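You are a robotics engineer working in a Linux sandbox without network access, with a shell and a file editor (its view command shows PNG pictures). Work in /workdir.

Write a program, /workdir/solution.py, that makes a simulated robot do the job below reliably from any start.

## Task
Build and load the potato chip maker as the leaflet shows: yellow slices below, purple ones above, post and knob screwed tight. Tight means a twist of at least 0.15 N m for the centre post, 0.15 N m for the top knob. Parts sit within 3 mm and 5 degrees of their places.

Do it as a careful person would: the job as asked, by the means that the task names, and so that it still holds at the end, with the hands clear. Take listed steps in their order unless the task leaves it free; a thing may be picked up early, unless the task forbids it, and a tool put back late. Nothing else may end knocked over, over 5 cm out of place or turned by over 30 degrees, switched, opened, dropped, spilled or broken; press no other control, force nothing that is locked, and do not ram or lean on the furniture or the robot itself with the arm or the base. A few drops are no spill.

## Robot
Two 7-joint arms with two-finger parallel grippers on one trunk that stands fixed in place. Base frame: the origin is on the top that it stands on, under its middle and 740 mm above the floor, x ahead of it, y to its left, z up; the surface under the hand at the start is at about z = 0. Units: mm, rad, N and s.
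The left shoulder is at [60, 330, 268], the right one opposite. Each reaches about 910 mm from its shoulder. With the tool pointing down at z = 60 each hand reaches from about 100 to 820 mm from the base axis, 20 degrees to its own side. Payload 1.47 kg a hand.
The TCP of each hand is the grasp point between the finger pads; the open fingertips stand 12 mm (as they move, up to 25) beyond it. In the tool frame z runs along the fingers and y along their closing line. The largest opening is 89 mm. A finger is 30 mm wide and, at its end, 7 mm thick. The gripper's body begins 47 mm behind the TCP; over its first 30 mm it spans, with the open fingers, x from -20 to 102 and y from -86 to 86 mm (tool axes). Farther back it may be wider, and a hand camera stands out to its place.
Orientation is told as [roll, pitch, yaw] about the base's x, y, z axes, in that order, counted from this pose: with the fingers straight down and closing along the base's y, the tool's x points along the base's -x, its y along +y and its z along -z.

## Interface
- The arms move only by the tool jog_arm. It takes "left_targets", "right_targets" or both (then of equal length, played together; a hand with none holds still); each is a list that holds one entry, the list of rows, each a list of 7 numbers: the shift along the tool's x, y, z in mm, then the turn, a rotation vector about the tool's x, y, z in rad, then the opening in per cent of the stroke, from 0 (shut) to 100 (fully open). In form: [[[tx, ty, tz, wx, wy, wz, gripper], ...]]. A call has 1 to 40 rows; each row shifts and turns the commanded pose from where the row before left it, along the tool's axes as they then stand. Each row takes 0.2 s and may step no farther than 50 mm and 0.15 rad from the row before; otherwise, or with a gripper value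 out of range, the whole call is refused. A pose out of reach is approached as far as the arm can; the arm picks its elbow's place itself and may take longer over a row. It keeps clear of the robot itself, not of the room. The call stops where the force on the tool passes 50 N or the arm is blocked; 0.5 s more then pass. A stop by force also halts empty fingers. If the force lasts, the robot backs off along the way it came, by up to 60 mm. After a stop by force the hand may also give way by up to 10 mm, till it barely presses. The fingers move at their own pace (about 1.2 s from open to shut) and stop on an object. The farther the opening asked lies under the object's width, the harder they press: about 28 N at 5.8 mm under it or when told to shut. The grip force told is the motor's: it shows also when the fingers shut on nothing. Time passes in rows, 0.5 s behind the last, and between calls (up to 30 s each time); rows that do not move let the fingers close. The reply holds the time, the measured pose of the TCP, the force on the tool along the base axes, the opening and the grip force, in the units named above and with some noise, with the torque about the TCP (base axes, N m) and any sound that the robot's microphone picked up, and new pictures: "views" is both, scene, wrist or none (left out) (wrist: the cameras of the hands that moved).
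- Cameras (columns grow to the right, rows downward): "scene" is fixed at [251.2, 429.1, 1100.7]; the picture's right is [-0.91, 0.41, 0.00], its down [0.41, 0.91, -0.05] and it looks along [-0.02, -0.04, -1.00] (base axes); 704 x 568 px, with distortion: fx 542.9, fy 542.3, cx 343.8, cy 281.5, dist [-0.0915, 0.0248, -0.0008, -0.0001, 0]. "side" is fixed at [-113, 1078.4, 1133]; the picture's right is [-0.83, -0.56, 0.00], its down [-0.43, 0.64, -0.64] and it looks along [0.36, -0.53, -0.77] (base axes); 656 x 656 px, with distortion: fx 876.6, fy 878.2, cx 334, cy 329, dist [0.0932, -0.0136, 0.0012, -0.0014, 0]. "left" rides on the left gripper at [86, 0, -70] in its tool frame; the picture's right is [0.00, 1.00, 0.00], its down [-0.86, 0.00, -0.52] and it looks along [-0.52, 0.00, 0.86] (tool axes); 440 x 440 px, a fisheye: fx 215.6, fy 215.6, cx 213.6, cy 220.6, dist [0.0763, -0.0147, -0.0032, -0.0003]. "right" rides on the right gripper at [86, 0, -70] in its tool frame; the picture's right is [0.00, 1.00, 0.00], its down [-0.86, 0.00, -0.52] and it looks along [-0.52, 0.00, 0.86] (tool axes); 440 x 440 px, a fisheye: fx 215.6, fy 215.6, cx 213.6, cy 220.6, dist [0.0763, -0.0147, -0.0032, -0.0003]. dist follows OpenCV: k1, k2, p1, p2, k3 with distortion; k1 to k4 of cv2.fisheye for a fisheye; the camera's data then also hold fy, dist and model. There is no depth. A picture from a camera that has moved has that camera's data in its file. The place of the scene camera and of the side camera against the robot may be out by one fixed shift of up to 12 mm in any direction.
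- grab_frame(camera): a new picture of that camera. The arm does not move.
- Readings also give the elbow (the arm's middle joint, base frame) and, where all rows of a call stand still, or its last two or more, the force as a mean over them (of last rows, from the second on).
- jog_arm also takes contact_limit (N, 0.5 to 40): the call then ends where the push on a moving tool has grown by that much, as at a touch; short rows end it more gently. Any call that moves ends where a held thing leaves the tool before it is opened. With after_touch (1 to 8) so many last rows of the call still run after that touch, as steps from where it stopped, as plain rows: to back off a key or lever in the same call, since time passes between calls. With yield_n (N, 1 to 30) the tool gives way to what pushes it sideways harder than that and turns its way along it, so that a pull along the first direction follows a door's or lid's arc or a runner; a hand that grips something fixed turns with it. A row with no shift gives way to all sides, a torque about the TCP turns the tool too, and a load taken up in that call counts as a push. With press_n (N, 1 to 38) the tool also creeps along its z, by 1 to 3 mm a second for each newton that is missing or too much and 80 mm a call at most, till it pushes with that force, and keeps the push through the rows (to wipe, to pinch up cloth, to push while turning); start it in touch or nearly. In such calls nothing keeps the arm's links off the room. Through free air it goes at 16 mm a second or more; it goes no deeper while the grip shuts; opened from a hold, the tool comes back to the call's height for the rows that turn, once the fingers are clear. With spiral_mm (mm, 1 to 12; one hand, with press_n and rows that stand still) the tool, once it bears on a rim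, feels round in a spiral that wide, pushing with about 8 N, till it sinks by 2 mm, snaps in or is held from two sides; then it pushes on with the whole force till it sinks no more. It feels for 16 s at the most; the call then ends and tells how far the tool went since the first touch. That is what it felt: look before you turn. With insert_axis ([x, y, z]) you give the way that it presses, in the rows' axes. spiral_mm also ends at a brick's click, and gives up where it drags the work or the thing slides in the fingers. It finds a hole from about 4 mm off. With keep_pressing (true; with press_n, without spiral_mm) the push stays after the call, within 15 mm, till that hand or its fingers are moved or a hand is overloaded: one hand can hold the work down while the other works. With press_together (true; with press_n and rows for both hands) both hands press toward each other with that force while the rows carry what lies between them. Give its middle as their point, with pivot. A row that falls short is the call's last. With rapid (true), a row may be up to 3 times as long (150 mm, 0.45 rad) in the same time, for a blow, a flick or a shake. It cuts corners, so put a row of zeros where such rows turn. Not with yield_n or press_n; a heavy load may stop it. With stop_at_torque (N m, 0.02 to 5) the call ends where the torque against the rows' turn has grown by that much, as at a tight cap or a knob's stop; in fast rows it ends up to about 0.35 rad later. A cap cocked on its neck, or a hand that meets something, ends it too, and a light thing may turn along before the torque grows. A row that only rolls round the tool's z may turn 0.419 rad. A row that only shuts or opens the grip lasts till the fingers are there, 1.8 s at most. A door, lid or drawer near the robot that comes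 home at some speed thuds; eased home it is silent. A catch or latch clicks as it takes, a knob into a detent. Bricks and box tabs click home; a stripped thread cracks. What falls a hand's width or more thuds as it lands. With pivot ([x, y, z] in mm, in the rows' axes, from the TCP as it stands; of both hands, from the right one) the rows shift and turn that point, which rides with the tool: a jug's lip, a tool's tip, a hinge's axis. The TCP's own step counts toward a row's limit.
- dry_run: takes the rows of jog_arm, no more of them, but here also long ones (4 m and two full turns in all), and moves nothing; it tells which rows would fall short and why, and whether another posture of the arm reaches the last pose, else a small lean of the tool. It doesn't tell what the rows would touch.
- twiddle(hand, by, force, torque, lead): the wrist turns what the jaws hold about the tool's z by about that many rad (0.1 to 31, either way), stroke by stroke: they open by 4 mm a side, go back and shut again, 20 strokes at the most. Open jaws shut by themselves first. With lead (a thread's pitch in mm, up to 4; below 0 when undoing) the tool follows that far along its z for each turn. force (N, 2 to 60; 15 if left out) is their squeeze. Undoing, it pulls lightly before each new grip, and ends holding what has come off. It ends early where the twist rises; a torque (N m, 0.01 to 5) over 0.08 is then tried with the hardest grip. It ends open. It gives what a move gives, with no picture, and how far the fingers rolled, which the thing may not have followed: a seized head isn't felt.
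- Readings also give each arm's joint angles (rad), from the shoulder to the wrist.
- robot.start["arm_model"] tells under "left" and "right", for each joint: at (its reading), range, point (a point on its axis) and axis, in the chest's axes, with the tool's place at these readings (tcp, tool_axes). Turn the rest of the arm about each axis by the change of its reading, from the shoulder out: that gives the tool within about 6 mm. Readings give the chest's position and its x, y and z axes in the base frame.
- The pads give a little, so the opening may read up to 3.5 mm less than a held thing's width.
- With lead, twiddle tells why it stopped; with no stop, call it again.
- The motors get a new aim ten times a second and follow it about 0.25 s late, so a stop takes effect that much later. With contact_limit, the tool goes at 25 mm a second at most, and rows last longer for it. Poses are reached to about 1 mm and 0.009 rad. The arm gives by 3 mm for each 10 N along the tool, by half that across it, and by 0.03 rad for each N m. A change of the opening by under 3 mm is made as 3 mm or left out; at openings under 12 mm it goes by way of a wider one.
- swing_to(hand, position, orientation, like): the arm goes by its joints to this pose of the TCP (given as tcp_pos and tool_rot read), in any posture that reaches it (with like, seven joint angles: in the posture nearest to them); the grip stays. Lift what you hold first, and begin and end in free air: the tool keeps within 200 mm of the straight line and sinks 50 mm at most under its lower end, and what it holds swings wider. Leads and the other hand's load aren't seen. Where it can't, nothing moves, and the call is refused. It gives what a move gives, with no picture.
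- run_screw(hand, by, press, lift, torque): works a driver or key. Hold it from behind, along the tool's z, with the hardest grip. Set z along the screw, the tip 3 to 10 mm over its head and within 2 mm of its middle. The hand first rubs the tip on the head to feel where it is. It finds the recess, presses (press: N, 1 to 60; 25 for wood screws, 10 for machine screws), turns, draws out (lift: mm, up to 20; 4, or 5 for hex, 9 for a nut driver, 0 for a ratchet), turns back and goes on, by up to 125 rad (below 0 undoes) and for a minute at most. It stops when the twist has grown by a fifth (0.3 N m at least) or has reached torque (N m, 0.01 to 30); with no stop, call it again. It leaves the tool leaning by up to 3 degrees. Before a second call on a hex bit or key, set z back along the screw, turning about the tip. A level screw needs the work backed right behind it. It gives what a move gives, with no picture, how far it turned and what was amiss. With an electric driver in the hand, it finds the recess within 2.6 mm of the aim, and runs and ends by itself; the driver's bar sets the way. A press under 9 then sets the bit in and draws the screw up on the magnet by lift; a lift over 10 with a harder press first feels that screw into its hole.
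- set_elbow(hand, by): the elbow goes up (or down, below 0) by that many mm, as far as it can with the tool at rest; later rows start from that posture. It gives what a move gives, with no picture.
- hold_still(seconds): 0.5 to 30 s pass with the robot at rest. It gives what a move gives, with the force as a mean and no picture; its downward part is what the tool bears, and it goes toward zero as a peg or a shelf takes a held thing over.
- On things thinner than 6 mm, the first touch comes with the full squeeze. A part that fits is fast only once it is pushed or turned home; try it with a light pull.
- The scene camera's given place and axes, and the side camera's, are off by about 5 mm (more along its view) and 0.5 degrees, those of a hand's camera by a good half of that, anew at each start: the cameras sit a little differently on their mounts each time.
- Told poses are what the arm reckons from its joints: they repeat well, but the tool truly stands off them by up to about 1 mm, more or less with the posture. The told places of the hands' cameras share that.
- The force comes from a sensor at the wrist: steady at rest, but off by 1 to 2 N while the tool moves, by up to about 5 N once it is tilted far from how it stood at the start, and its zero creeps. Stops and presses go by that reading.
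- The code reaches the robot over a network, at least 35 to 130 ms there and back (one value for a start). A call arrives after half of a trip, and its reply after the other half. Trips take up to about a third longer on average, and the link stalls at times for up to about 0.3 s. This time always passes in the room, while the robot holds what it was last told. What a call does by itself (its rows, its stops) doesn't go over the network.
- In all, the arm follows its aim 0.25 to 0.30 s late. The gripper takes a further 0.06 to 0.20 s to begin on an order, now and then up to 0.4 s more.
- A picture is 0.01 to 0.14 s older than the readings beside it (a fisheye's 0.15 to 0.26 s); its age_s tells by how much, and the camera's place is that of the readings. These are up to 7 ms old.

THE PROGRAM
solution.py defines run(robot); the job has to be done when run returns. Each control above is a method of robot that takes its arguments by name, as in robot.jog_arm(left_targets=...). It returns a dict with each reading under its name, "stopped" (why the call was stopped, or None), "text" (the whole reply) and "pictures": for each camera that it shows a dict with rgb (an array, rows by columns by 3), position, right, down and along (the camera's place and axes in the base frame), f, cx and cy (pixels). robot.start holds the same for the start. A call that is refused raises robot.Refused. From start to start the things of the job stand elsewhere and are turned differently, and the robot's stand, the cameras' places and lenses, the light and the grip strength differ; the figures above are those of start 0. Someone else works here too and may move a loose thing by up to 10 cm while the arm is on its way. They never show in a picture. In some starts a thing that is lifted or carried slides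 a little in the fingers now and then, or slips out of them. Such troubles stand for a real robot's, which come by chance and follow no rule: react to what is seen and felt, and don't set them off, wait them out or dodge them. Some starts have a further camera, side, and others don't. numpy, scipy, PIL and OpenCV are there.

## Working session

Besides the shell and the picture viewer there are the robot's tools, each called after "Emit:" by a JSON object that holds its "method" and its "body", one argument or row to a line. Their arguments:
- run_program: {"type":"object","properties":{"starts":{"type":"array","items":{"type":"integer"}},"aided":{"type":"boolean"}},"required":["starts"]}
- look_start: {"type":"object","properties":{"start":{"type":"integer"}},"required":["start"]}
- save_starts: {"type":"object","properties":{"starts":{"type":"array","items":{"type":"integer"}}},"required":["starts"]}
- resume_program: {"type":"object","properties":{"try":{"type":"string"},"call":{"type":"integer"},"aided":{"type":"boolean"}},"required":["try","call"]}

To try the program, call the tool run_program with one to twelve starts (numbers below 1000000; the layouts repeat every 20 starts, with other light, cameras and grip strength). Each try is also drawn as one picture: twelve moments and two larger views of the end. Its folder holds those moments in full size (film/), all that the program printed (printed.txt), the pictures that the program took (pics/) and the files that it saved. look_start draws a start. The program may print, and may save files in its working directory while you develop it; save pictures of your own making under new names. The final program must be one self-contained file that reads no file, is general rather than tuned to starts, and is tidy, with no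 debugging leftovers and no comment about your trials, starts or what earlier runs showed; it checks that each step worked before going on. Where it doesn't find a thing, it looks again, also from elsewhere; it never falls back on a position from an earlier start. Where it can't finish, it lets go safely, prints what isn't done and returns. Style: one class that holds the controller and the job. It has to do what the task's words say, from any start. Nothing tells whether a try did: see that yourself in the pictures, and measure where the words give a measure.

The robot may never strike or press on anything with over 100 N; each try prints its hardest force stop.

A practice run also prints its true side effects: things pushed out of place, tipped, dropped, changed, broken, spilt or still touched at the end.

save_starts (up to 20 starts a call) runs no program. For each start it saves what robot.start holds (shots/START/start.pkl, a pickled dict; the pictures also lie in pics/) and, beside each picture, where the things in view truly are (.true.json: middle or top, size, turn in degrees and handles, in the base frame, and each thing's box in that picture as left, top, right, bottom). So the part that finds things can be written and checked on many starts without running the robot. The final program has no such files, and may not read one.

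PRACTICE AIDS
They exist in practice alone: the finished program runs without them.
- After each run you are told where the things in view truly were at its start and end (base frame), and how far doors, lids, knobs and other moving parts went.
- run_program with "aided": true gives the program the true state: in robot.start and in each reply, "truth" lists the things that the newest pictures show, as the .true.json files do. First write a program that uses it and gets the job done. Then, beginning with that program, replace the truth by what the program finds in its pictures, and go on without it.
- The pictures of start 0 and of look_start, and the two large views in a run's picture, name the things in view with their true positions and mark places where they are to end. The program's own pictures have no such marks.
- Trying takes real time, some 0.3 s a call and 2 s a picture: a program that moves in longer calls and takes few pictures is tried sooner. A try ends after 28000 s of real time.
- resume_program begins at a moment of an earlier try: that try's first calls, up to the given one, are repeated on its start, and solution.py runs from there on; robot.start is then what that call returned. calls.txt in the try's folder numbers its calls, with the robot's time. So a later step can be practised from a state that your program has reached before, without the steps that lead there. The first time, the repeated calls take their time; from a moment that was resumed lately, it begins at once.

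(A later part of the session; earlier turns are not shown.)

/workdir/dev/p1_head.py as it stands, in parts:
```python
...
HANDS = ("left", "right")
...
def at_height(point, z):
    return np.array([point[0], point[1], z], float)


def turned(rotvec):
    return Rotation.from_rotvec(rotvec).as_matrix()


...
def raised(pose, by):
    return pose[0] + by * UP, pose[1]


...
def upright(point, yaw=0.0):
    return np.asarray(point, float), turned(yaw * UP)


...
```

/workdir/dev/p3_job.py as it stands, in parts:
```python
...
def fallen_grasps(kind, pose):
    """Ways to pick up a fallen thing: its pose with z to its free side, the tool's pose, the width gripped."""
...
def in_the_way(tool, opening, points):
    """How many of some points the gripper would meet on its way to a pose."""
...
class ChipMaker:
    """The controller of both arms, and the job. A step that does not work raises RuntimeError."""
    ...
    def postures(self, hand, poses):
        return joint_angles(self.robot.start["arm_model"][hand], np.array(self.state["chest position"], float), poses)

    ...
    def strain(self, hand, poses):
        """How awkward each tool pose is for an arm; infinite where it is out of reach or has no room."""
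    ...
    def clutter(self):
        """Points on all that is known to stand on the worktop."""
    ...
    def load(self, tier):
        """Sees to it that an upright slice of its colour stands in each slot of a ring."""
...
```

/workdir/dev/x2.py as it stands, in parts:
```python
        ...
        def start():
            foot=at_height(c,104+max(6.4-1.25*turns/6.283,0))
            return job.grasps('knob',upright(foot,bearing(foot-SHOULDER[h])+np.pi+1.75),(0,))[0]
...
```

```bash
cd /workdir; tail -45 runs/067_start714/calls.txt | cut -c1-200; cat dev/p4_dev.py; cat dev/mk.sh; cat dev/lib.py; cat dev/_h4.py; cat dev/_k2.py; cat dev/sw.py; cat dev/final.py
```

```text
720 1142.3 s swing_to
721 1143.1 s jog_arm
722 1146.0 s swing_to
723 1146.8 s jog_arm
724 1149.2 s swing_to
725 1151.7 s jog_arm
726 1152.5 s jog_arm
727 1153.7 s jog_arm
728 1157.9 s swing_to
729 1158.7 s jog_arm
730 1161.3 s swing_to
731 1162.1 s jog_arm
732 1164.7 s swing_to
733 1165.5 s jog_arm
734 1169.4 s swing_to
735 1170.2 s jog_arm
736 1172.3 s swing_to
737 1173.0 s jog_arm
738 1175.8 s swing_to
739 1177.5 s jog_arm
740 1178.3 s jog_arm
741 1179.6 s jog_arm
742 1183.6 s swing_to
743 1184.4 s jog_arm
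744 1187.0 s swing_to
745 1187.8 s jog_arm
746 1190.4 s swing_to
747 1191.2 s jog_arm
748 1195.8 s swing_to
749 1196.6 s jog_arm
750 1198.6 s swing_to
751 1199.4 s jog_arm
752 1201.9 s swing_to
753 1203.6 s jog_arm
754 1204.4 s jog_arm
755 1205.8 s jog_arm
756 1210.1 s swing_to
757 1210.9 s jog_arm
758 1213.5 s swing_to
759 1214.2 s jog_arm
760 1216.8 s swing_to
761 1217.6 s jog_arm
762 1220.1 s swing_to
763 1221.0 s swing_to
764 1222.9 s swing_to


# ---- development wrapper (not part of the final program)
import pickle, time, traceback, json
class Spy:
    def __init__(s, robot):
        s.r = robot; s.start = robot.start; s.Refused = robot.Refused; s.n = 0; s.f = open('log.txt', 'w', buffering=1); s.t = 0; s.npic = 0; s.watch = None; s.tr = {}
    def __getattr__(s, name):
        def call(**k):
            s.n += 1
            try: d = getattr(s.r, name)(**k)
            except s.Refused as e:
                print(f'[{s.n}] REFUSED', name, e, file=s.f); raise
            s.t = d.get('time', s.t)
            extra = {a: b for a, b in d.items() if not a.startswith(('left', 'right', 'chest', 'stopped ', 'stops so', 'head')) and a not in ('text', 'pictures', 'time', 'truth', 'taken') and b}
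            if extra: print(f'[{s.n} {s.t}]   {name}', str(extra).replace('''; the commanded pose now lies on the row's line, as far along as the tool got''', '')[:300], file=s.f)
            if d.get('pictures'):
                e = dict(d); e['pictures'] = {c: dict(p, rgb=cv2.imencode('.png', p['rgb'])[1]) for c, p in d['pictures'].items()}
                pickle.dump(e, open(f'c{s.n:03d}.pkl', 'wb'))
                for t in d.get('truth') or []:
                    key = (t['name'], tuple(t['centre']), t.get('yaw'))
                    if False:
                        s.tr[key] = 1; print('      truth', t['name'], t['centre'], t.get('yaw'), t.get('tilt'), file=s.f)
            if s.watch: s.watch(s, name, k, d)
            return d
        return call
def run(robot):
    spy = Spy(robot); np.set_printoptions(suppress=True, precision=2, linewidth=250)
    def log(self, *w):
        if str(w[0]) in ('STEP','slice down'): pickle.dump({k: v for k, v in self.__dict__.items() if k not in ('robot', 'state') and not callable(v)}, open(f's{spy.n:03d}.pkl', 'wb'))
        print(f'[{spy.n} {spy.t}]', *[round(x, 2) if isinstance(x, float) else x for x in w], file=spy.f)
    ChipMaker.log = log
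    job = ChipMaker(spy)
    if 'dev_hook' in globals(): dev_hook(job)
    try: job.run()
    except Exception: traceback.print_exc(file=spy.f); print('CRASH', traceback.format_exc()[-300:])
    print('cpu', round(time.process_time()), file=spy.f)
#!/bin/sh
cd /workdir/dev; cat p1_head.py p2_vis.py p3_job.py p4_dev.py $1 > ../solution.py; python3 -m py_compile ../solution.py
import pickle,json,glob,time
exec(open('/workdir/dev/p1_head.py').read()+open('/workdir/dev/p2_vis.py').read())
CAM0 = (np.array([86.0, 0.0, -70.0]),
          Rotation.from_matrix([[0, -0.8557, -0.5174], [1, 0, 0], [0, -0.5174, 0.8557]]).as_matrix())
np.set_printoptions(suppress=True,precision=2,linewidth=220)
def calib(pic):
    told=told_pose(pic); tool=compose(told,invert(CAM0)); f=fit_fingers(make_view(pic,told),tool)
    return compose(invert(f.pose),told),f.match
def hview(pic,mount,width):
    tool=compose(told_pose(pic),invert(CAM0)); v=make_view(pic,compose(tool,mount)); hide_hand(v,tool,width); v.tool=tool; return v
def pk(f):
    d=pickle.load(open(f,'rb')); h,p=list(d['pictures'].items())[0]; return p,d['last'].get(h+'_width'),d
def truth(s):
    T={}
    for f in glob.glob(f'/workdir/shots/{s}/pics/*.true.json'):
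        for t in json.load(open(f))['things']: T[(t['name'],tuple(t['centre']))]=t
    return list(T.values())
def draw(v,items,sc=2):
    im=v.rgb.copy(); im[v.free==0]*=0.6; im=cv2.resize(im.astype(np.uint8),None,fx=sc,fy=sc,interpolation=cv2.INTER_CUBIC)
    for ol,pose in items:
        for P,T,t in ol(apply(invert(pose),v.pose[0])):
            if len(P):
                for u in project(v,apply(pose,P)): cv2.circle(im,tuple(np.round((u+.5)*sc-.5).astype(int).tolist()),1,(255,0,0),-1)
    return im[...,::-1]
def tile(ims,cols,name):
    ims=list(ims)
    while len(ims)%cols: ims.append(ims[0]*0)
    cv2.imwrite(f'/workdir/v/{name}.png',np.vstack([np.hstack(ims[i:i+cols]) for i in range(0,len(ims),cols)]))
def load(run,n):
    d=pickle.load(open(f'/workdir/runs/{run}/c{n:03d}.pkl','rb'))
    for p in d['pictures'].values(): p['rgb']=cv2.imdecode(p['rgb'],1)
    return d
def toolof(d,h): return np.array(d[h+'_tcp_pos'],float),Rotation.from_euler('xyz',d[h+'_tool_rot']).as_matrix()@DOWN
_m={}
def rview(run,n):
    d=load(run,n); h=list(d['pictures'])[0]
    if (run,h) not in _m:
        for f in sorted(glob.glob(f'/workdir/runs/{run}/c*.pkl')):
            c=load(run,int(f[-7:-4]))
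            if h in c['pictures']: break
        p=c['pictures'][h]; told=told_pose(p); _m[run,h]=compose(invert(fit_fingers(make_view(p,told),toolof(c,h)).pose),told)
    t=toolof(d,h); v=make_view(d['pictures'][h],compose(t,_m[run,h])); hide_hand(v,t,d[h+'_width']); v.tool=t; v.d=d; v.hand=h
    return v
def tr(v,name): return [t for t in v.d['truth'] if name in t['name']]
def crop(v,point,items,r=35,sc=7):
    u=project(v,point); im=draw(v,items,sc); im=cv2.copyMakeBorder(im,*[r*sc+2000]*4,0); x,y=np.clip((u*sc).astype(int),-2000,5000)+2000
    return im[y:y+2*r*sc,x:x+2*r*sc]

def dev_more(job):
    # drops carried things on purpose, to exercise the recovery
    rng=np.random.default_rng(int(job.robot.start['right_tcp_pos'][2]*10)+SEED)
    orig=job.travel; count=Counter()
    def travel(hand,goal):
        h=job.held
        if h and h.hand==hand and h.kind in DROP and count[h.kind]<DROP[h.kind] and job.tool(hand)[0][2]<130 and job.opening[hand]==0 and h.pose[1][2,2]<-.6 and not job.tries and len(job.filled[0])>=AFTER:
            count[h.kind]+=1
            s=job.tool(hand); f=rng.uniform(0,1)**2*FAR; z=rng.uniform(120,200) if f<.1 else 200
            job.move(hand,(at_height(s[0],max(z,s[0][2])),s[1]))
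            to=(at_height(s[0]+f*(goal[0]-s[0]),z),s[1]@turned(f*turn_between(s[1],goal[1])*.5))
            st=job.steps(hand,to,15.); d=np.array(st[-1])
            rows=[[*map(float,x),0.] for x in st]+[[*map(float,d*.5),(h.width+12)/.888]]*3
            job.log('DROP',h.kind,f,to[0]); job.state=job.robot.jog_arm(**{hand+'_targets':[rows[-40:]]})
            job.set_fingers(hand,0.)
        orig(hand,goal)
    job.travel=travel
    of=job.find_stray
    def find_stray(kind,**k):
        p,v=of(kind,**k)
        T=[t for t in job.state.get('truth') or [] if kind in t['name']]
        if T: t=min(T,key=lambda t:np.linalg.norm(t['centre']-p[0])); job.log('stray truth',t['centre'],t['tilt'],t['yaw'],t['foot_top_z'])
        return p,v
    job.find_stray=find_stray
DROP={"yellow":3,"post":1}; SEED=47; FAR=0.3; AFTER=4
def dev_hook(job):
    dev_more(job)
    plan=job.plan(); job.plan=lambda:plan[:6]

def dev_hook(job):
    # only the rigid parts; in every second start they sit lower in the fingers than believed
    rng=np.random.default_rng(int(abs(job.robot.start['right_tcp_pos'][2])*10))
    old=job.grab; on=rng.uniform()<SHARE
    def grab(hand,kind,pose,grasp):
        s=on*rng.uniform(.35,1)*{'ring':4.5,'post':13,'knob':9}.get(kind,0)
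        job.log('SLID',kind,s); old(hand,kind,raised(pose,s),raised(grasp,s))
    job.grab=grab
    plan=job.plan(); job.plan=lambda:[p for p in plan if p[1].__name__!='load']
    def straddle(hand,kind,yaw):
        if kind=='knob':
            job.plan_done=True; raise KeyboardInterrupt
        return st(hand,kind,yaw)
    st=job.straddle
SHARE=0.75
import re
class Src:
    def __init__(s,f): s.f='/workdir/dev/'+f; s.t=open(s.f).read()
    def span(s,name):
        m=re.search(r'^    def %s\(.*?(?=\n    def |\n    # ---|\n\ndef run)'%name,s.t,re.S|re.M) or re.search(r'^def %s\(.*?(?=\n\n\S|\Z)'%name,s.t,re.S|re.M)
        return m.start(),m.end()
    def swap(s,name,new):
        a,b=s.span(name); s.t=s.t[:a]+(new.strip('\n')+'\n' if new else '')+(s.t[b:] if new else s.t[b:].lstrip('\n')); s.save()
    def after(s,name,new):
        a,b=s.span(name); s.t=s.t[:b]+('\n' if s.t[a]==' ' else '\n\n')+new.strip('\n')+'\n'+s.t[b:]; s.save()
    def rep(s,a,b,n=1):
        assert s.t.count(a)==n,(a,s.t.count(a)); s.t=s.t.replace(a,b); s.save()
    def save(s): open(s.f,'w').write(s.t)
H,V,J=Src('p1_head.py'),Src('p2_vis.py'),Src('p3_job.py')
# builds the final solution.py: no log lines, no wrapper
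import re,py_compile
t=''.join(open('/workdir/dev/'+f).read() for f in ('p1_head.py','p2_vis.py','p3_job.py'))
t=t.replace('    def log(self, *words):\n        pass\n\n','')
t=''.join(l for l in t.splitlines(True) if not l.strip().startswith('self.log('))
t=re.sub(r'\n+(# -{60,} \w)',r'\n\n\n\1',t)
assert 'self.log' not in t and max(map(len,t.splitlines()))<=120
open('/workdir/solution.py','w').write(t); py_compile.compile('/workdir/solution.py',doraise=True); print(len(t.splitlines()),'lines')
```

```bash
cd /workdir; cat dev/p2_vis.py | sed -n 1,280p
```

```text
# ---------------------------------------------------------------- cameras

def told_pose(picture):
    axes = np.array([picture["right"], picture["down"], picture["along"]], float).T
    return np.array(picture["position"], float), Rotation.from_matrix(axes).as_matrix()


def make_view(picture, pose):
    """A picture with its camera's pose and, per pixel, how much of each tint it has."""
    rgb = cv2.GaussianBlur(np.asarray(picture["rgb"], np.float32), (0, 0), 0.7)
    r, g, b = np.moveaxis(rgb, 2, 0)
    total = r + g + b + 30
    tints = {"blue": np.minimum((b - r) / total, 0.08),
             "teal": (g - r - np.maximum(b - g, 0)) / total,
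             "purple": (np.minimum(r, b) - g) / total,
             "yellow": (np.minimum(r, g) - b) / total,
             "dark": -0.2 * np.log(total)}
    green = (2 * g - r - b) / total  # wood is yellowish too, but less green than a slice
    tints["lemon"] = np.minimum(tints["yellow"], 1.4 * (green - np.median(green[total > total.mean()])))
    view = SimpleNamespace(
        rgb=rgb, tints=tints, pose=pose, fisheye=picture.get("model") == "fisheye",
        focal=np.array([picture["f"], picture.get("fy", picture["f"])], float),
        centre=np.array([picture["cx"], picture["cy"]], float),
        dist=np.append(picture.get("dist", []), np.zeros(5))[:5],
        free=np.zeros(total.shape, np.uint8))
    view.free[3:-3, 3:-3] = 1
    if view.fisheye:
        rows, columns = np.indices(total.shape)
        view.free[np.hypot(columns - view.centre[0], rows - view.centre[1]) > 1.14 * view.focal[0]] = 0
    return view


def project(view, points):
    local = (np.asarray(points, float) - view.pose[0]) @ view.pose[1]
    k = view.dist
    if view.fisheye:
        radius = np.hypot(local[..., 0], local[..., 1]) + 1e-9
        angle = np.arctan2(radius, local[..., 2])
        square = np.minimum(angle, 1.5) ** 2
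        scale = angle * (1 + square * (k[0] + square * (k[1] + square * (k[2] + square * k[3])))) / radius
    else:
        depth = np.maximum(local[..., 2], 1.0)
        square = np.minimum((local[..., 0] ** 2 + local[..., 1] ** 2) / depth ** 2, 1.5)
        scale = (1 + square * (k[0] + square * (k[1] + square * k[4]))) / depth
    return local[..., :2] * scale[..., None] * view.focal + view.centre


def sample(image, pixels):
    """The image's values at a table of pixel positions; zero outside it."""
    pixels = np.ascontiguousarray(pixels, np.float32)
    return cv2.remap(image, pixels, None, cv2.INTER_LINEAR)


def in_sight(view, points):
    return sample(view.free, project(view, points)[None])[0] > 0


def tinted(view, tint):
    """How surely each pixel has a tint, from 0 to 1."""
    return np.clip(view.tints[tint] / 0.05 - 0.5, 0, 1) * view.free


def paint(view, mask, points, value):
    """Fills the picture of a convex body into a mask."""
    pixels = np.clip(project(view, points), -2000, 2000)
    hull = cv2.convexHull(np.round(pixels * 8).astype(np.int32))
    cv2.fillConvexPoly(mask, hull, value, shift=3)


def hide_hand(view, tool, width):
    """Marks the pixels that the camera's own gripper covers."""
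    inner, tip = width / 2, tip_length(width) - 1
    finger = [(x, inner + y, z) for x in (-16, 16) for y in (-0.7, 8.5) for z in (tip, -50)]
    knuckle = [(x, inner + y, z) for x in (-13, 13) for y in (0, 16) for z in (tip - 14, -50)]
    links = [(x, y, z) for x in (-19, 19)
             for y, z in ((inner, tip - 36), (inner + 20, tip - 34), (inner + 62, -45), (max(inner - 12, 0), -55))]
    for side in (1, -1):
        for body in (finger, knuckle, links):
            paint(view, view.free, apply(tool, np.array(body) * [1, side, 1]), 0)
    for y in range(-90, 90, 15):
        paint(view, view.free, apply(tool, [(38, y + dy, z) for dy in (0, 15) for z in (-50, -80)]), 0)


def level_map(view, centre, half, step):
    """A level grid of points round a centre, and where the picture shows them."""
    ticks = np.arange(-half, half + step / 2, step)
    points = centre + np.stack([*np.meshgrid(ticks, ticks), np.zeros((len(ticks),) * 2)], -1)
    return points, project(view, points)


# ---------------------------------------------------------------- outlines
# An outline is a list of curves (points, tangents, tint) in the thing's own frame, as
# seen from an eye. The inside lies left of the tangent and has more of the tint.

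def circle(centre, radius, count):
    angles = np.arange(count) * 2 * np.pi / count
    return np.asarray(centre, float) + radius * heading(angles), heading(angles + np.pi / 2)


def line(start, end, count):
    along = np.subtract(end, start) / np.linalg.norm(np.subtract(end, start))
    return np.linspace(start, end, count), np.tile(along, (count, 1))


def cylinder(radius, low, high):
    return np.vstack([circle([0, 0, z], radius, 48)[0] for z in (low, high)])


def sheet(half_x, half_y, z):
    """Points all over a level rectangle."""
    ticks = [np.linspace(-half, half, int(half / 1.5)) for half in (half_x, half_y)]
    return np.array([(x, y, z) for x, y in itertools.product(*ticks)])


def swollen(body, by):
    return np.vstack([body + by * step for step in (*np.eye(3), *-np.eye(3))])


def silhouette(body, eye, spacing=1.5):
    """The rim of a convex body, given by its corners."""
    ahead = body.mean(0) - eye
    across = np.cross(ahead, np.eye(3)[np.argmin(np.abs(ahead))])
    basis = np.array([across, np.cross(across, ahead), ahead])
    local = (body - eye) @ (basis / np.linalg.norm(basis, axis=1, keepdims=True)).T
    order = cv2.convexHull((1000 * local[:, :2] / local[:, 2:]).astype(np.float32), returnPoints=False)[:, 0]
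    corners = body[np.append(order, order[0])]
    sides = np.diff(corners, axis=0)
    lengths = np.linalg.norm(sides, axis=1)
    ends = np.cumsum(lengths)
    marks = np.arange(spacing / 2, ends[-1], spacing)
    index = np.searchsorted(ends, marks)
    tangents = sides[index] / lengths[index, None]
    return corners[index + 1] - tangents * (ends[index] - marks)[:, None], tangents


def facing(curve, eye):
    """For a level curve: how far its outer side faces the eye, from -1 to 1."""
    sight = eye - curve[0]
    return (np.cross(curve[1], UP) * sight).sum(1) / np.linalg.norm(sight, axis=1)


def part_of(curve, keep, tint=None):
    return curve[0][keep], curve[1][keep], tint


RACK_BODY = np.array([[x * RACK_HALF[0], y * RACK_HALF[1], z]
                      for z in (0, RACK_H) for x, y in ((1, 1), (-1, 1), (-1, -1), (1, -1))])
RACK_SLOTS = [upright([x, 44.0 * (k - 2.5), RACK_SLICE_Z]) for x in (-40, 40) for k in range(6)]
RING_SLOTS = [upright(SLOT_AT * heading(k * SIXTH) + (PLATE_H + SLICE_R) * UP, k * SIXTH) for k in range(6)]


def placed(outline, pose):
    """The outline of a thing that has a pose within another's frame."""
    return lambda eye: [(apply(pose, points), tangents @ pose[1].T, tint)
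                        for points, tangents, tint in outline(apply(invert(pose), eye))]


def finger_outline(_eye):
    inner = STROKE / 2
    edges = [line([15, inner + 3, 10], [15, inner + 6, 10], 6),
             line([15, inner + 7.45, 8], [15, inner + 7.45, -2], 10),
             line([-10, inner, 10.25], [10, inner, 10.25], 14),
             line([-14.4, inner, -18], [-14.4, inner, 5], 14)]
    mirror = np.array([1, -1, 1])
    return [(p, -t, "dark") for p, t in edges] + [(p * mirror, t * mirror, "dark") for p, t in edges]


def dish_outline(eye, covers=()):
    """The dish's rim, without what ring-wide things hide at the heights in covers."""
    rim = circle([0, 0, DISH_RIM], DISH_R + 0.15, 160)
    keep = np.ones(160, bool)
    for z in covers:
        crossing = rim[0] + (eye - rim[0]) * (z - DISH_RIM) / (eye[2] - DISH_RIM)
        keep &= np.hypot(crossing[:, 0], crossing[:, 1]) > RING_R + 3
    return [part_of(rim, keep, "blue")]


def slit_outline(eye, top):
    """The dark mouth of an empty slot, if the eye looks into it."""
    sides = (1, -1) if abs(eye[1]) < 0.45 * (eye[2] - top) else ()
    return [(*line([17 * side, 1.9 * side, top], [-17 * side, 1.9 * side, top], 12), "dark") for side in sides]


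def spokes_outline(eye, filled=(), colour=None):
    """What shows how a ring is turned: its drain holes, its empty slots and its slices."""
    curves = []
    for k, slot in enumerate(RING_SLOTS):
        drain = circle(DRAIN_AT * heading((k + 0.5) * SIXTH) + PLATE_H * UP, DRAIN_R, 14)
        curves.append(part_of(drain, facing(drain, eye) > -0.15))
        curves += placed(slotted_outline(colour) if k in filled else partial(slit_outline, top=-12.5), slot)(eye)
    return curves


def ring_outline(eye, filled=(), colour=None, hub=True):
    rim = circle([0, 0, PLATE_H], RING_R, 150)
    curves = [part_of(rim, facing(rim, eye) < 0.15),
              part_of((rim[0] - PLATE_H * UP, rim[1]), facing(rim, eye) >= 0.15)]
    return curves + [(*circle([0, 0, HUB_H], HUB_R, 40), None)] * hub + spokes_outline(eye, filled, colour)


def rack_outline(eye, stock=()):
    """The rack's rim and, where its stock is known, its slices and empty slots."""
    curves = [(*silhouette(RACK_BODY, eye, 5.0), "blue")]
    for k, slot in enumerate(RACK_SLOTS if stock else []):
        curves += placed(slotted_outline(stock[k]) if k in stock else partial(slit_outline, top=-10.0), slot)(eye)
    return curves


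SLICE_BODY = cylinder(SLICE_R, -SLICE_T / 2, SLICE_T / 2)[:, [0, 2, 1]]
SOLIDS = {"post": ("teal", [cylinder(POST_R, 0.4, POST_H - 0.4), cylinder(STUD_R, POST_H, POST_H + STUD_H - 1.5)]),
          "knob": ("teal", [cylinder(KNOB_R, 0.4, KNOB_H - 0.4)]),
          "yellow": ("lemon", [SLICE_BODY]),
          "purple": ("purple", [SLICE_BODY])}


def solid_outline(kind):
    tint, bodies = SOLIDS[kind]

    def outline(eye):
        rims = [silhouette(body, eye) for body in bodies]
        sights = [(points - eye) / np.linalg.norm(points - eye, axis=1, keepdims=True) for points, _ in rims]
        keeps = [np.abs((sight * tangents).sum(1)) < 0.96 for sight, (_, tangents) in zip(sights, rims)]
        for sight, keep in zip(sights[1:], keeps[1:]):
            keep &= (sight @ np.cross(sights[0], rims[0][1]).T).max(1) > 0.004
        return [part_of(rim, keep, tint) for rim, keep in zip(rims, keeps)]

    return outline


def slotted_outline(colour):
    """The part of a slice that stands out of its slot."""
    def outline(eye):
        rim = silhouette(SLICE_BODY, eye, 2.5)
        return [part_of(rim, rim[0][:, 2] > -6, colour)]

    return outline


# ---------------------------------------------------------------- fitting

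def nearest_edges(view, pixels, normals, tint, reach):
    """How far along each normal the likeliest edge lies, and whether there is one."""
    steps = np.arange(-reach - 2, reach + 2.1, 0.5)
    probes = pixels[:, None] + steps[None, :, None] * normals[:, None]
    colours = sample(view.rgb, probes)
    slope = np.linalg.norm(colours[:, 4:-2] - colours[:, 2:-4], axis=2)
    worth = np.sqrt(slope / (colours[:, 3:-3].sum(2) + 60))
    if tint:
        amount = sample(view.tints[tint], probes)
        drop = amount[:, :-6] - amount[:, 6:]
        worth *= np.clip(drop / np.maximum(0.8 * drop.max(1, keepdims=True), 0.06), 0, 1)
    worth *= sample(view.free, probes)[:, 3:-3]
    before, here, after = slope[:, :-2], slope[:, 1:-1], slope[:, 2:]
    worth = worth[:, 1:-1] * (here >= before) * (here > after)
    steps = steps[4:-4]
    best = np.arange(len(pixels)), np.argmax(worth * np.exp(-0.5 * (steps / reach) ** 2), 1)
    bend = np.minimum(before[best] - 2 * here[best] + after[best], -1e-6)
    return steps[best[1]] + 0.25 * (before[best] - after[best]) / bend, worth[best] > 0.1


def match_edges(view, outline, pose, reach):
    """The outline's points in sight, each with its normal and the edge found for it."""
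    matches, total = [], 0
    for points, tangents, tint in outline(apply(invert(pose), view.pose[0])):
        total += len(points)
        if len(points) == 0 or not (seen := in_sight(view, apply(pose, points))).any():
            continue
        pixels = project(view, apply(pose, points[seen]))
        along = project(view, apply(pose, points[seen] + 0.01 * tangents[seen])) - pixels
        normals = along[:, ::-1] * [-1, 1] / (np.linalg.norm(along, axis=1, keepdims=True) + 1e-12)
        offsets, found = nearest_edges(view, pixels, normals, tint, reach)
        matches.append((points[seen], normals, pixels + (offsets * found)[:, None] * normals, found))
    return [np.concatenate(column) for column in zip(*matches)], total


def fit(views, outline, pose, spread, reaches=(6, 4, 2.5, 2)):
    """Moves a pose until its outline lies on the pictures' edges.

    spread is how unsure the pose is, along and about its own axes. The result holds
```

```bash
cd /workdir; cat dev/p2_vis.py | sed -n 281,530p
```

```text
    the pose, the share of the outline in sight, and the share of that which matches.
    """
    spread = np.asarray(spread, float)
    change = np.zeros(6)

    def moved(by):
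        return compose(pose, (by[:3] * spread[:3], turned(by[3:] * spread[3:])))

    def misses(by):
        return np.concatenate([((project(view, apply(moved(by), points)) - edges) * normals).sum(1)
                               for view, points, normals, edges, _ in matches])

    for reach in reaches:
        results = [match_edges(view, outline, moved(change), reach) for view in views]
        matches = [(view, *match) for view, (match, _) in zip(views, results) if match]
        if not matches:
            return SimpleNamespace(pose=pose, seen=0.0, match=0.0)
        found = np.concatenate([match[-1] for match in matches])
        miss = misses(change)
        slopes = np.stack([(misses(change + nudge) - miss) / 1e-3 for nudge in 1e-3 * np.eye(6)], 1)
        for softness in (1.0, 0.5, 0.3, 0.25):
            weighted = slopes.T * found / (1 + (miss / (softness * reach)) ** 2)
            change = change - np.linalg.solve(weighted @ slopes + 2 * np.eye(6), weighted @ miss + 2 * change)
            miss = misses(change)
    return SimpleNamespace(pose=moved(change), seen=len(found) / sum(total for _, total in results),
                           match=float(np.mean(found & (np.abs(miss) < 1.0))))


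def fit_fingers(view, tool):
    """Where the open fingers truly stand in a hand camera's picture."""
    points, tangents = (np.vstack(column) for column in list(zip(*finger_outline(None)))[:2])
    along = project(view, apply(tool, points + 0.01 * tangents)) - project(view, apply(tool, points))
    normals = along[:, ::-1] * [-1, 1] / np.linalg.norm(along, axis=1, keepdims=True)
    shifts = np.mgrid[-9:10, -9:10, -20:21:2].reshape(3, -1).T @ view.pose[1].T
    pixels = project(view, apply(tool, points) + shifts[:, None])
    contrast = sample(view.tints["dark"], pixels - 2 * normals) - sample(view.tints["dark"], pixels + 2 * normals)
    shift = shifts[np.argmax(np.minimum(contrast, 0.15).sum(1))]
    return fit([view], finger_outline, (tool[0] + shift, tool[1]), [5, 5, 5, 0.008, 0.008, 0.008], (3, 2, 2))


def best(fits):
    return max(fits, key=lambda one: one.match)


def best_first(fits, seen, match):
    """The good enough fits in the order of their merit, one for each place."""
    fits = sorted((one for one in fits if one.seen > seen and one.match > match),
                  key=lambda one: -one.match - 0.1 * one.seen)
    return [one for k, one in enumerate(fits) if all(flat(one.pose[0] - other.pose[0]) > 25 for other in fits[:k])]


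def peaks(score, points, count, apart):
    """The points with the highest scores that lie some cells apart."""
    score, found = score.copy(), []
    for _ in range(count):
        row, column = np.unravel_index(np.argmax(score), score.shape)
        found.append(points[row, column])
        cv2.circle(score, (int(column), int(row)), apart, -1e9, -1)
    return found


def circle_votes(view, image, centre, half, step, radius, soft):
    """How well a level circle fits the image's edges at each place round a centre."""
    points, pixels = level_map(view, centre, half + RING_R + 20, step)
    top = cv2.GaussianBlur(sample(image, pixels), (0, 0), 0.9)
    slope = cv2.Sobel(top, -1, 1, 0) + 1j * cv2.Sobel(top, -1, 0, 1)
    slope *= cv2.erode(sample(view.free, pixels), np.ones((5, 5)))
    field = slope ** 2 / (np.abs(slope) ** 2 + soft ** 2)
    size = int(radius / step) + 3
    y, x = np.mgrid[-size:size + 1, -size:size + 1]
    kernel = np.exp(-0.5 * ((np.hypot(x, y) - radius / step) / 0.8) ** 2 + 2j * np.arctan2(y, x))
    kernel /= np.abs(kernel).sum()
    votes = sum(cv2.filter2D(part(field).astype(np.float32), -1, part(kernel).astype(np.float32),
                             borderType=cv2.BORDER_CONSTANT) for part in (np.real, np.imag))
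    return np.where(np.abs(points - centre).max(2) <= half, votes, -1).astype(np.float32), points


def find_dish(view, outline, near, half):
    votes, points = circle_votes(view, view.tints["blue"], at_height(near, DISH_RIM), half, 3.0, DISH_R, 0.15)
    fits = [fit([view], outline, upright(at_height(point, 0)), [9, 9, 1, 0, 0, 0], (8, 4, 2.5, 2))
            for point in peaks(votes, points, 3, 4)]
    return best_first(fits, 0.25, 0.5)


def slot_bearing(view, foot):
    """The direction of a level ring's slots, from the edges that run outward."""
    angles = np.radians(np.arange(360.0))
    pixels = project(view, foot + (SLOT_H - 3) * UP + np.arange(32, 69, 2.0)[:, None, None] * heading(angles))
    dark = sample(view.tints["dark"], pixels)
    free = cv2.erode(sample(view.free, pixels), np.ones((1, 5)))
    edges = np.minimum(np.abs(np.roll(dark, 1, 1) - np.roll(dark, -1, 1)), 0.04) * free
    profile = edges.reshape(-1, 60).sum(0) / (free.reshape(-1, 60).sum(0) + 1e-6)
    return float(np.angle((profile * np.exp(6j * angles[:60])).sum()) / 6)


def find_rings(views, near, half, tilt=0.0):
    """The rings with their foot about as high as near, level within about tilt; the best match first."""
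    votes = 0
    for radius, height, weight in ((RING_R, PLATE_H - 1, 1.0), (HUB_R, HUB_H, 0.6), (BORE_R, HUB_H, 0.3)):
        more, points = circle_votes(views[0], views[0].tints["dark"], near + height * UP, half, 2.0, radius, 0.04)
        votes = votes + weight * more
    rings, spread = [], [4, 4, 1 + 40 * tilt, tilt, tilt, 0.06]
    for point in peaks(votes, points, 6, 3):
        foot = at_height(point, near[2])
        yaw = slot_bearing(views[0], foot)
        reaches = (10, 8, 6, 4, 3, 2) if tilt else (4, 3, 2, 2)
        rings.append(best(fit(views, ring_outline, upright(foot, yaw + off), spread, reaches)
                          for off in (-0.06, 0, 0.06)))
    return best_first(rings, 0.4, 0.66)


def fit_ring(view, pose, spread, hub=True, **slices):
    """Fits a ring that is about at a pose, however it has turned on its axis."""
    whole, spokes = partial(ring_outline, hub=hub, **slices), partial(spokes_outline, **slices)
    pose = fit([view], whole, pose, spread, (8, 5, 3, 2)).pose
    turns = [fit([view], spokes, spun(pose, turn), [0, 0, 0, 0, 0, 0.05], (3, 2))
             for turn in wrap(np.arange(15) * SIXTH / 15, SIXTH)]
    if best(turns).match > turns[0].match + 0.12:
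        pose = best(turns).pose
    return fit([view], whole, pose, spread, (3, 2, 2))


def find_standing(view, kind, near, half):
    """The post or the knob, standing with its foot about as high as near."""
    radius, height = (POST_R, POST_H) if kind == "post" else (KNOB_R, KNOB_H)
    teal, score = tinted(view, "teal"), 0
    for z in np.linspace(0, height, 4):
        points, pixels = level_map(view, near + z * UP, half, 2.0)
        score = score + cv2.GaussianBlur(sample(teal, pixels), (0, 0), radius / 4) / 4
    if score.max() < 0.4:
        return []
    fits = [fit([view], solid_outline(kind), upright(at_height(point, near[2])), [6, 6, 0.3, 0, 0, 0], (8, 4, 2.5, 2))
            for point in peaks(score, points, 3, 30)]
    return best_first(fits, 0.5, 0.8)


def overlap(view, mask, body):
    """The area that a body's picture shares with a mask, and the area of both together close by."""
    inside = np.zeros_like(view.free)
    paint(view, inside, body, 1)
    inside *= view.free
    return np.array([(inside * mask).sum(), (np.maximum(inside, mask) * cv2.dilate(inside, np.ones((11, 11)))).sum()])


def find_fallen(views, kind, near, half):
    """A slice, post or knob in any pose, from views of it from several sides."""
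    tint, bodies = SOLIDS[kind]
    masks = [tinted(view, tint) for view in views]
    blobs = [np.sqrt(cv2.GaussianBlur(mask, (0, 0), 6)) for mask in masks]
    scores, levels = [], []
    for z in range(2, 135, 4):
        maps = [level_map(view, at_height(near, z), half, 3.0) for view in views]
        scores.append(np.mean([sample(blob, pixels) for blob, (_, pixels) in zip(blobs, maps)], 0))
        levels.append(maps[0][0])
    points = np.take_along_axis(np.array(levels), np.argmax(scores, 0)[None, ..., None], 0)[0]
    if kind in ("post", "knob"):
        spread, attitudes = [6, 6, 6, 0.2, 0.2, 0], [(0, 0)] + [(yaw, 90) for yaw in range(0, 360, 15)]
    else:
        spread = [6, 6, 6, 0.3, 0, 0.3]
        attitudes = [(0, 90)] + [(yaw, tip) for tip in (62, 35, 10) for yaw in range(tip, 360 + tip, 45)]
    outline, fits = solid_outline(kind), []
    for point in peaks(np.max(scores, 0), points, 5, 8):
        starts = [(point - axes @ bodies[0].mean(0), axes)
                  for axes in Rotation.from_euler("ZX", attitudes, degrees=True).as_matrix()]
        rough = best(fit(views, outline, start, spread, (8, 5, 3)) for start in starts)
        one = fit(views, outline, rough.pose, spread, (4, 3, 2))
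        shared, joint = sum(overlap(view, mask, apply(one.pose, bodies[0])) for view, mask in zip(views, masks))
        one.match = (one.match + 2 * shared / (joint + 1)) / 3
        one.pose = right_way_round(views, kind, one.pose)
        fits.append(one)
    return best_first(fits, 0.3, 0.43)


def bore_shown(view, foot):
    """Above zero if an end of the knob shows a bore, below zero if it is plain, zero if it is hidden."""
    if unit(apply(invert(foot), view.pose[0]))[2] > -0.2 or not in_sight(view, [foot[0]])[0]:
        return 0.0
    inner, outer = sample(view.tints["dark"], project(view, apply(foot, [circle(0, r, 12)[0] for r in (2, 9)])))
    return float(inner.mean() - np.median(outer)) - 0.03


def right_way_round(views, kind, pose):
    """A thing's pose, turned end for end if it is the knob and its bore shows at the other end."""
    if kind != "knob":
        return pose
    flipped = compose(pose, (KNOB_H * UP, turned([np.pi, 0, 0])))
    return max(pose, flipped, key=lambda foot: sum(bore_shown(view, foot) for view in views))


def find_rack(view, near, half):
    step, orders = 5.0, ((1, 0), (0, 1))
    points, pixels = level_map(view, at_height(near, RACK_H), half + 160, step)
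    free = cv2.erode(sample(view.free, pixels).astype(np.float32), np.ones((5, 5)))
    top = cv2.GaussianBlur(sample(np.minimum(view.tints["blue"], 0.03), pixels), (0, 0), 1.0)
    slopes = [np.clip(cv2.Sobel(top, -1, *order), -0.3, 0.3) * free for order in orders]
    guesses = []
    for yaw in np.radians(np.arange(0, 180, 4.0)):
        shape, corners = np.zeros((71, 71), np.float32), apply(upright([0, 0, 0], yaw), RACK_BODY[:4])[:, :2]
        cv2.fillConvexPoly(shape, np.round((corners / step + 35) * 8).astype(np.int32), 1, shift=3)
        score = sum(cv2.filter2D(slope, -1, cv2.Sobel(shape, -1, *order), borderType=cv2.BORDER_CONSTANT)
                    for slope, order in zip(slopes, orders))
        score[np.abs(points - near)[..., :2].max(2) > half] = 0
        guesses.append((float(score.max()), upright(at_height(peaks(score, points, 1, 1)[0], 0), yaw)))
    guesses.sort(key=lambda guess: -guess[0])
    fits = [fit([view], rack_outline, pose, [8, 8, 1, 0, 0, 0.06], (9, 5, 3, 2)) for _, pose in guesses[:3]]
    return best_first(fits, 0.5, 0.7)


def held_middle(view, tool, middle, colour):
    """Where the middle of a slice is that shows edge-on between the fingers, and may have slid down."""
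    sights = middle - np.arange(-1.5, 12, 0.25)[:, None] * UP - view.pose[0]
    half = np.arcsin(SLICE_R / np.linalg.norm(sights, axis=1))
    score = 0
    for side, tint in ((1, colour), (-1, "dark")):
        rays = [Rotation.from_rotvec(np.outer(side * (half + out), tool[1][:, 1])).apply(sights)
                for out in (-0.006, 0.006)]
        inside, outside = sample(view.tints[tint], project(view, view.pose[0] + np.array(rays)))
        score = score + inside - outside
    return view.pose[0] + sights[np.argmax(score)]


def slices_in(view, rack):
    """The colours of the slices that seem to stand in the rack, by their slots' numbers."""
    ground = project(view, apply(rack, line([0, -110, RACK_H], [0, 110, RACK_H], 23)[0]))[None]
    spots = np.array([[[x, y, z] for x in (-10, -5, 0, 5, 10) for z in (-2, 3, 8)] for y in (-2, -1, 0, 1, 2)])
    stock = {}
    for k, slot in enumerate(RACK_SLOTS):
        pixels = project(view, apply(compose(rack, slot), spots))
        more = {tint: np.median(sample(view.tints[tint], pixels), 1).max() - np.median(sample(view.tints[tint], ground))
                for tint in COLOURS}
        if max(more.values()) > 0.03 and sample(view.free, pixels).mean() > 0.5:
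            stock[k] = max(more, key=more.get)
    return stock


def slice_lean(view, slot, colour):
    """How far the slice in a ring's slot leans, seen edge-on; None if there is none."""
    leans = np.radians(np.arange(-11, 11.1, 0.5))
    arc = np.radians(np.arange(-35, 16, 5))
    crest = SLICE_R * np.stack([np.sin(arc), 0 * arc, np.cos(arc)], 1)
    points = crest + np.multiply.outer(np.outer(leans, crest[:, 2] + 19), [0, 1, 0])
    at = {y: sample(view.tints[colour], project(view, apply(slot, points + [0, y, 0]))) for y in (0, -4, 4, -9, 9)}
    score = np.median(at[0] - np.maximum.reduce([np.minimum(at[-4], at[4]), at[-9], at[9]]), 1)
    strong = leans[score > 0.6 * score.max()]
    return float(strong.min() + strong.max()) / 2 if score.max() > 0.035 else None
```

```bash
cd /workdir; ls shots | head -30 | tr '\n' ' '; cat > dev/t714.py <<'EOF'
import pickle,glob,json
exec(open('/workdir/dev/lib.py').read()); exec(open('/workdir/dev/p3_job.py').read())
st=pickle.load(open(sorted(glob.glob('/workdir/shots/*/start.pkl'))[0],'rb'))
job=ChipMaker(SimpleNamespace(start=st)); job.known['dish']=upright([328,2,0]); job.known['rack']=upright([346,344,0],np.radians(-85)); job.rings=[-.35,-.36]; job.filled=[set(range(6)),{0,1,2,3,4}]; job.gaps={'post':0,'knob':0}
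pose=(np.array([264,359,19.5]),turned([np.pi/2,0,0]))
opts=fallen_grasps('purple',pose); cl=job.clutter()
tools=[t for _,t,_ in opts]
print([in_the_way(raised(t,30),50,cl) for t in tools][::5]); print([in_the_way(raised(t,2),50,cl) for t in tools][::5])
for h in HANDS:
    s=job.strain(h,tools); print(h,s.reshape(-1,5).min(1))
    print(job.postures(h,tools)[::15]); print(job.postures(h,[(at_height(t[0],200),t[1]) for t in tools])[::15])
print(st['arm_model']['left']['range'])
EOF
python3 dev/t714.py; cat runs/067_start714/pics/822_left.json; for n in 808 810 812 815 818 820 822; do python3 -c "
import json;d=json.load(open('/workdir/runs/067_start714/pics/${n}_left.json'));print(d.get('position') or d)"; done
```

```text
0 1 10 11 12 13 14 15 16 17 18 19 2 3 4 412 5 6 7 8 9 [np.int64(0), np.int64(0), np.int64(0), np.int64(0), np.int64(0), np.int64(0), np.int64(0), np.int64(0), np.int64(0), np.int64(0), np.int64(0), np.int64(0), np.int64(0), np.int64(0), np.int64(0), np.int64(0), np.int64(0), np.int64(0), np.int64(0), np.int64(0), np.int64(0), np.int64(0), np.int64(0), np.int64(0)]
[np.int64(0), np.int64(0), np.int64(0), np.int64(0), np.int64(0), np.int64(0), np.int64(0), np.int64(0), np.int64(0), np.int64(0), np.int64(0), np.int64(0), np.int64(0), np.int64(0), np.int64(0), np.int64(0), np.int64(0), np.int64(0), np.int64(0), np.int64(0), np.int64(0), np.int64(0), np.int64(0), np.int64(0)]
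left [inf inf inf inf inf inf inf inf inf inf inf inf inf inf inf inf inf inf inf inf inf inf inf inf]
[[-0.14 -0.57  0.    3.17 -0.    0.54  1.43]
 [-0.14 -0.57  0.    3.17 -0.    0.54  2.21]
 [-0.14 -0.57  0.    3.17 -0.    0.54  3.  ]
 [-0.14 -0.57  0.    3.17 -0.    0.54 -2.5 ]
 [-0.14 -0.57  0.    3.17 -0.    0.54 -1.71]
 [-0.14 -0.57  0.    3.17 -0.    0.54 -0.93]
 [-0.14 -0.57  0.    3.17 -0.    0.54 -0.14]
 [-0.14 -0.57  0.    3.17 -0.    0.54  0.64]]
[[-0.14 -1.01  0.    2.86 -0.    1.29  1.43]
 [-0.14 -1.01  0.    2.86 -0.    1.29  2.21]
 [-0.14 -1.01  0.    2.86 -0.    1.29  3.  ]
 [-0.14 -1.01  0.    2.86 -0.    1.29 -2.5 ]
 [-0.14 -1.01  0.    2.86 -0.    1.29 -1.71]
 [-0.14 -1.01  0.    2.86 -0.    1.29 -0.93]
 [-0.14 -1.01  0.    2.86 -0.    1.29 -0.14]
 [-0.14 -1.01  0.    2.86 -0.    1.29  0.64]]
right [inf inf inf inf inf inf inf inf inf inf inf inf inf inf inf inf inf inf inf inf inf inf inf inf]
[[ 1.28  1.21  0.    0.67  0.    1.26 -0.29]
 [ 1.28  1.21  0.    0.67  0.    1.26 -1.07]
 [ 1.28  1.21  0.    0.67  0.    1.26 -1.86]
 [ 1.28  1.21  0.    0.67  0.    1.26 -2.64]
 [ 1.28  1.21  0.    0.67  0.    1.26  2.85]
 [ 1.28  1.21  0.    0.67  0.    1.26  2.07]
 [ 1.28  1.21  0.    0.67  0.    1.26  1.28]
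 [ 1.28  1.21  0.    0.67  0.    1.26  0.5 ]]
[[nan nan nan nan nan nan nan]
 [nan nan nan nan nan nan nan]
 [nan nan nan nan nan nan nan]
 [nan nan nan nan nan nan nan]
 [nan nan nan nan nan nan nan]
 [nan nan nan nan nan nan nan]
 [nan nan nan nan nan nan nan]
 [nan nan nan nan nan nan nan]]
[[-3.05433, 3.05433], [-2.02458, 2.05949], [-3.05433, 3.05433], [-0.05236, 3.15905], [-3.05433, 3.05433], [-1.65806, 3.10669], [-3.05433, 3.05433]]
{"position": [261.0, 445.1, 269.9], "right": [0.9997, 0.0272, -0.0003], "down": [0.0235, -0.8583, 0.5127], "along": [0.0137, -0.5125, -0.8586], "f": 215.6, "cx": 213.6, "cy": 220.6, "fy": 215.6, "dist": [0.0763, -0.0147, -0.0032, -0.0003], "model": "fisheye", "age_s": 0.192}[234.2, 440.1, 269.9]
[334.5, -6.8, 290.9]
[452.2, 346.0, 269.7]
[318.5, 466.4, 163.2]
[265.9, 272.7, 270.0]
[349.7, 360.9, 269.5]
[261.0, 445.1, 269.9]
```

```bash
cd /workdir; python3 -c "
import cv2,numpy as np
ims=[cv2.imread(f'runs/067_start714/pics/{n}_left.png') for n in (808,810,812,815,818,820,822,806)]
cv2.imwrite('v/a714.png',np.vstack([np.hstack(ims[:4]),np.hstack(ims[4:])]))"
```

```text
(no output)
```

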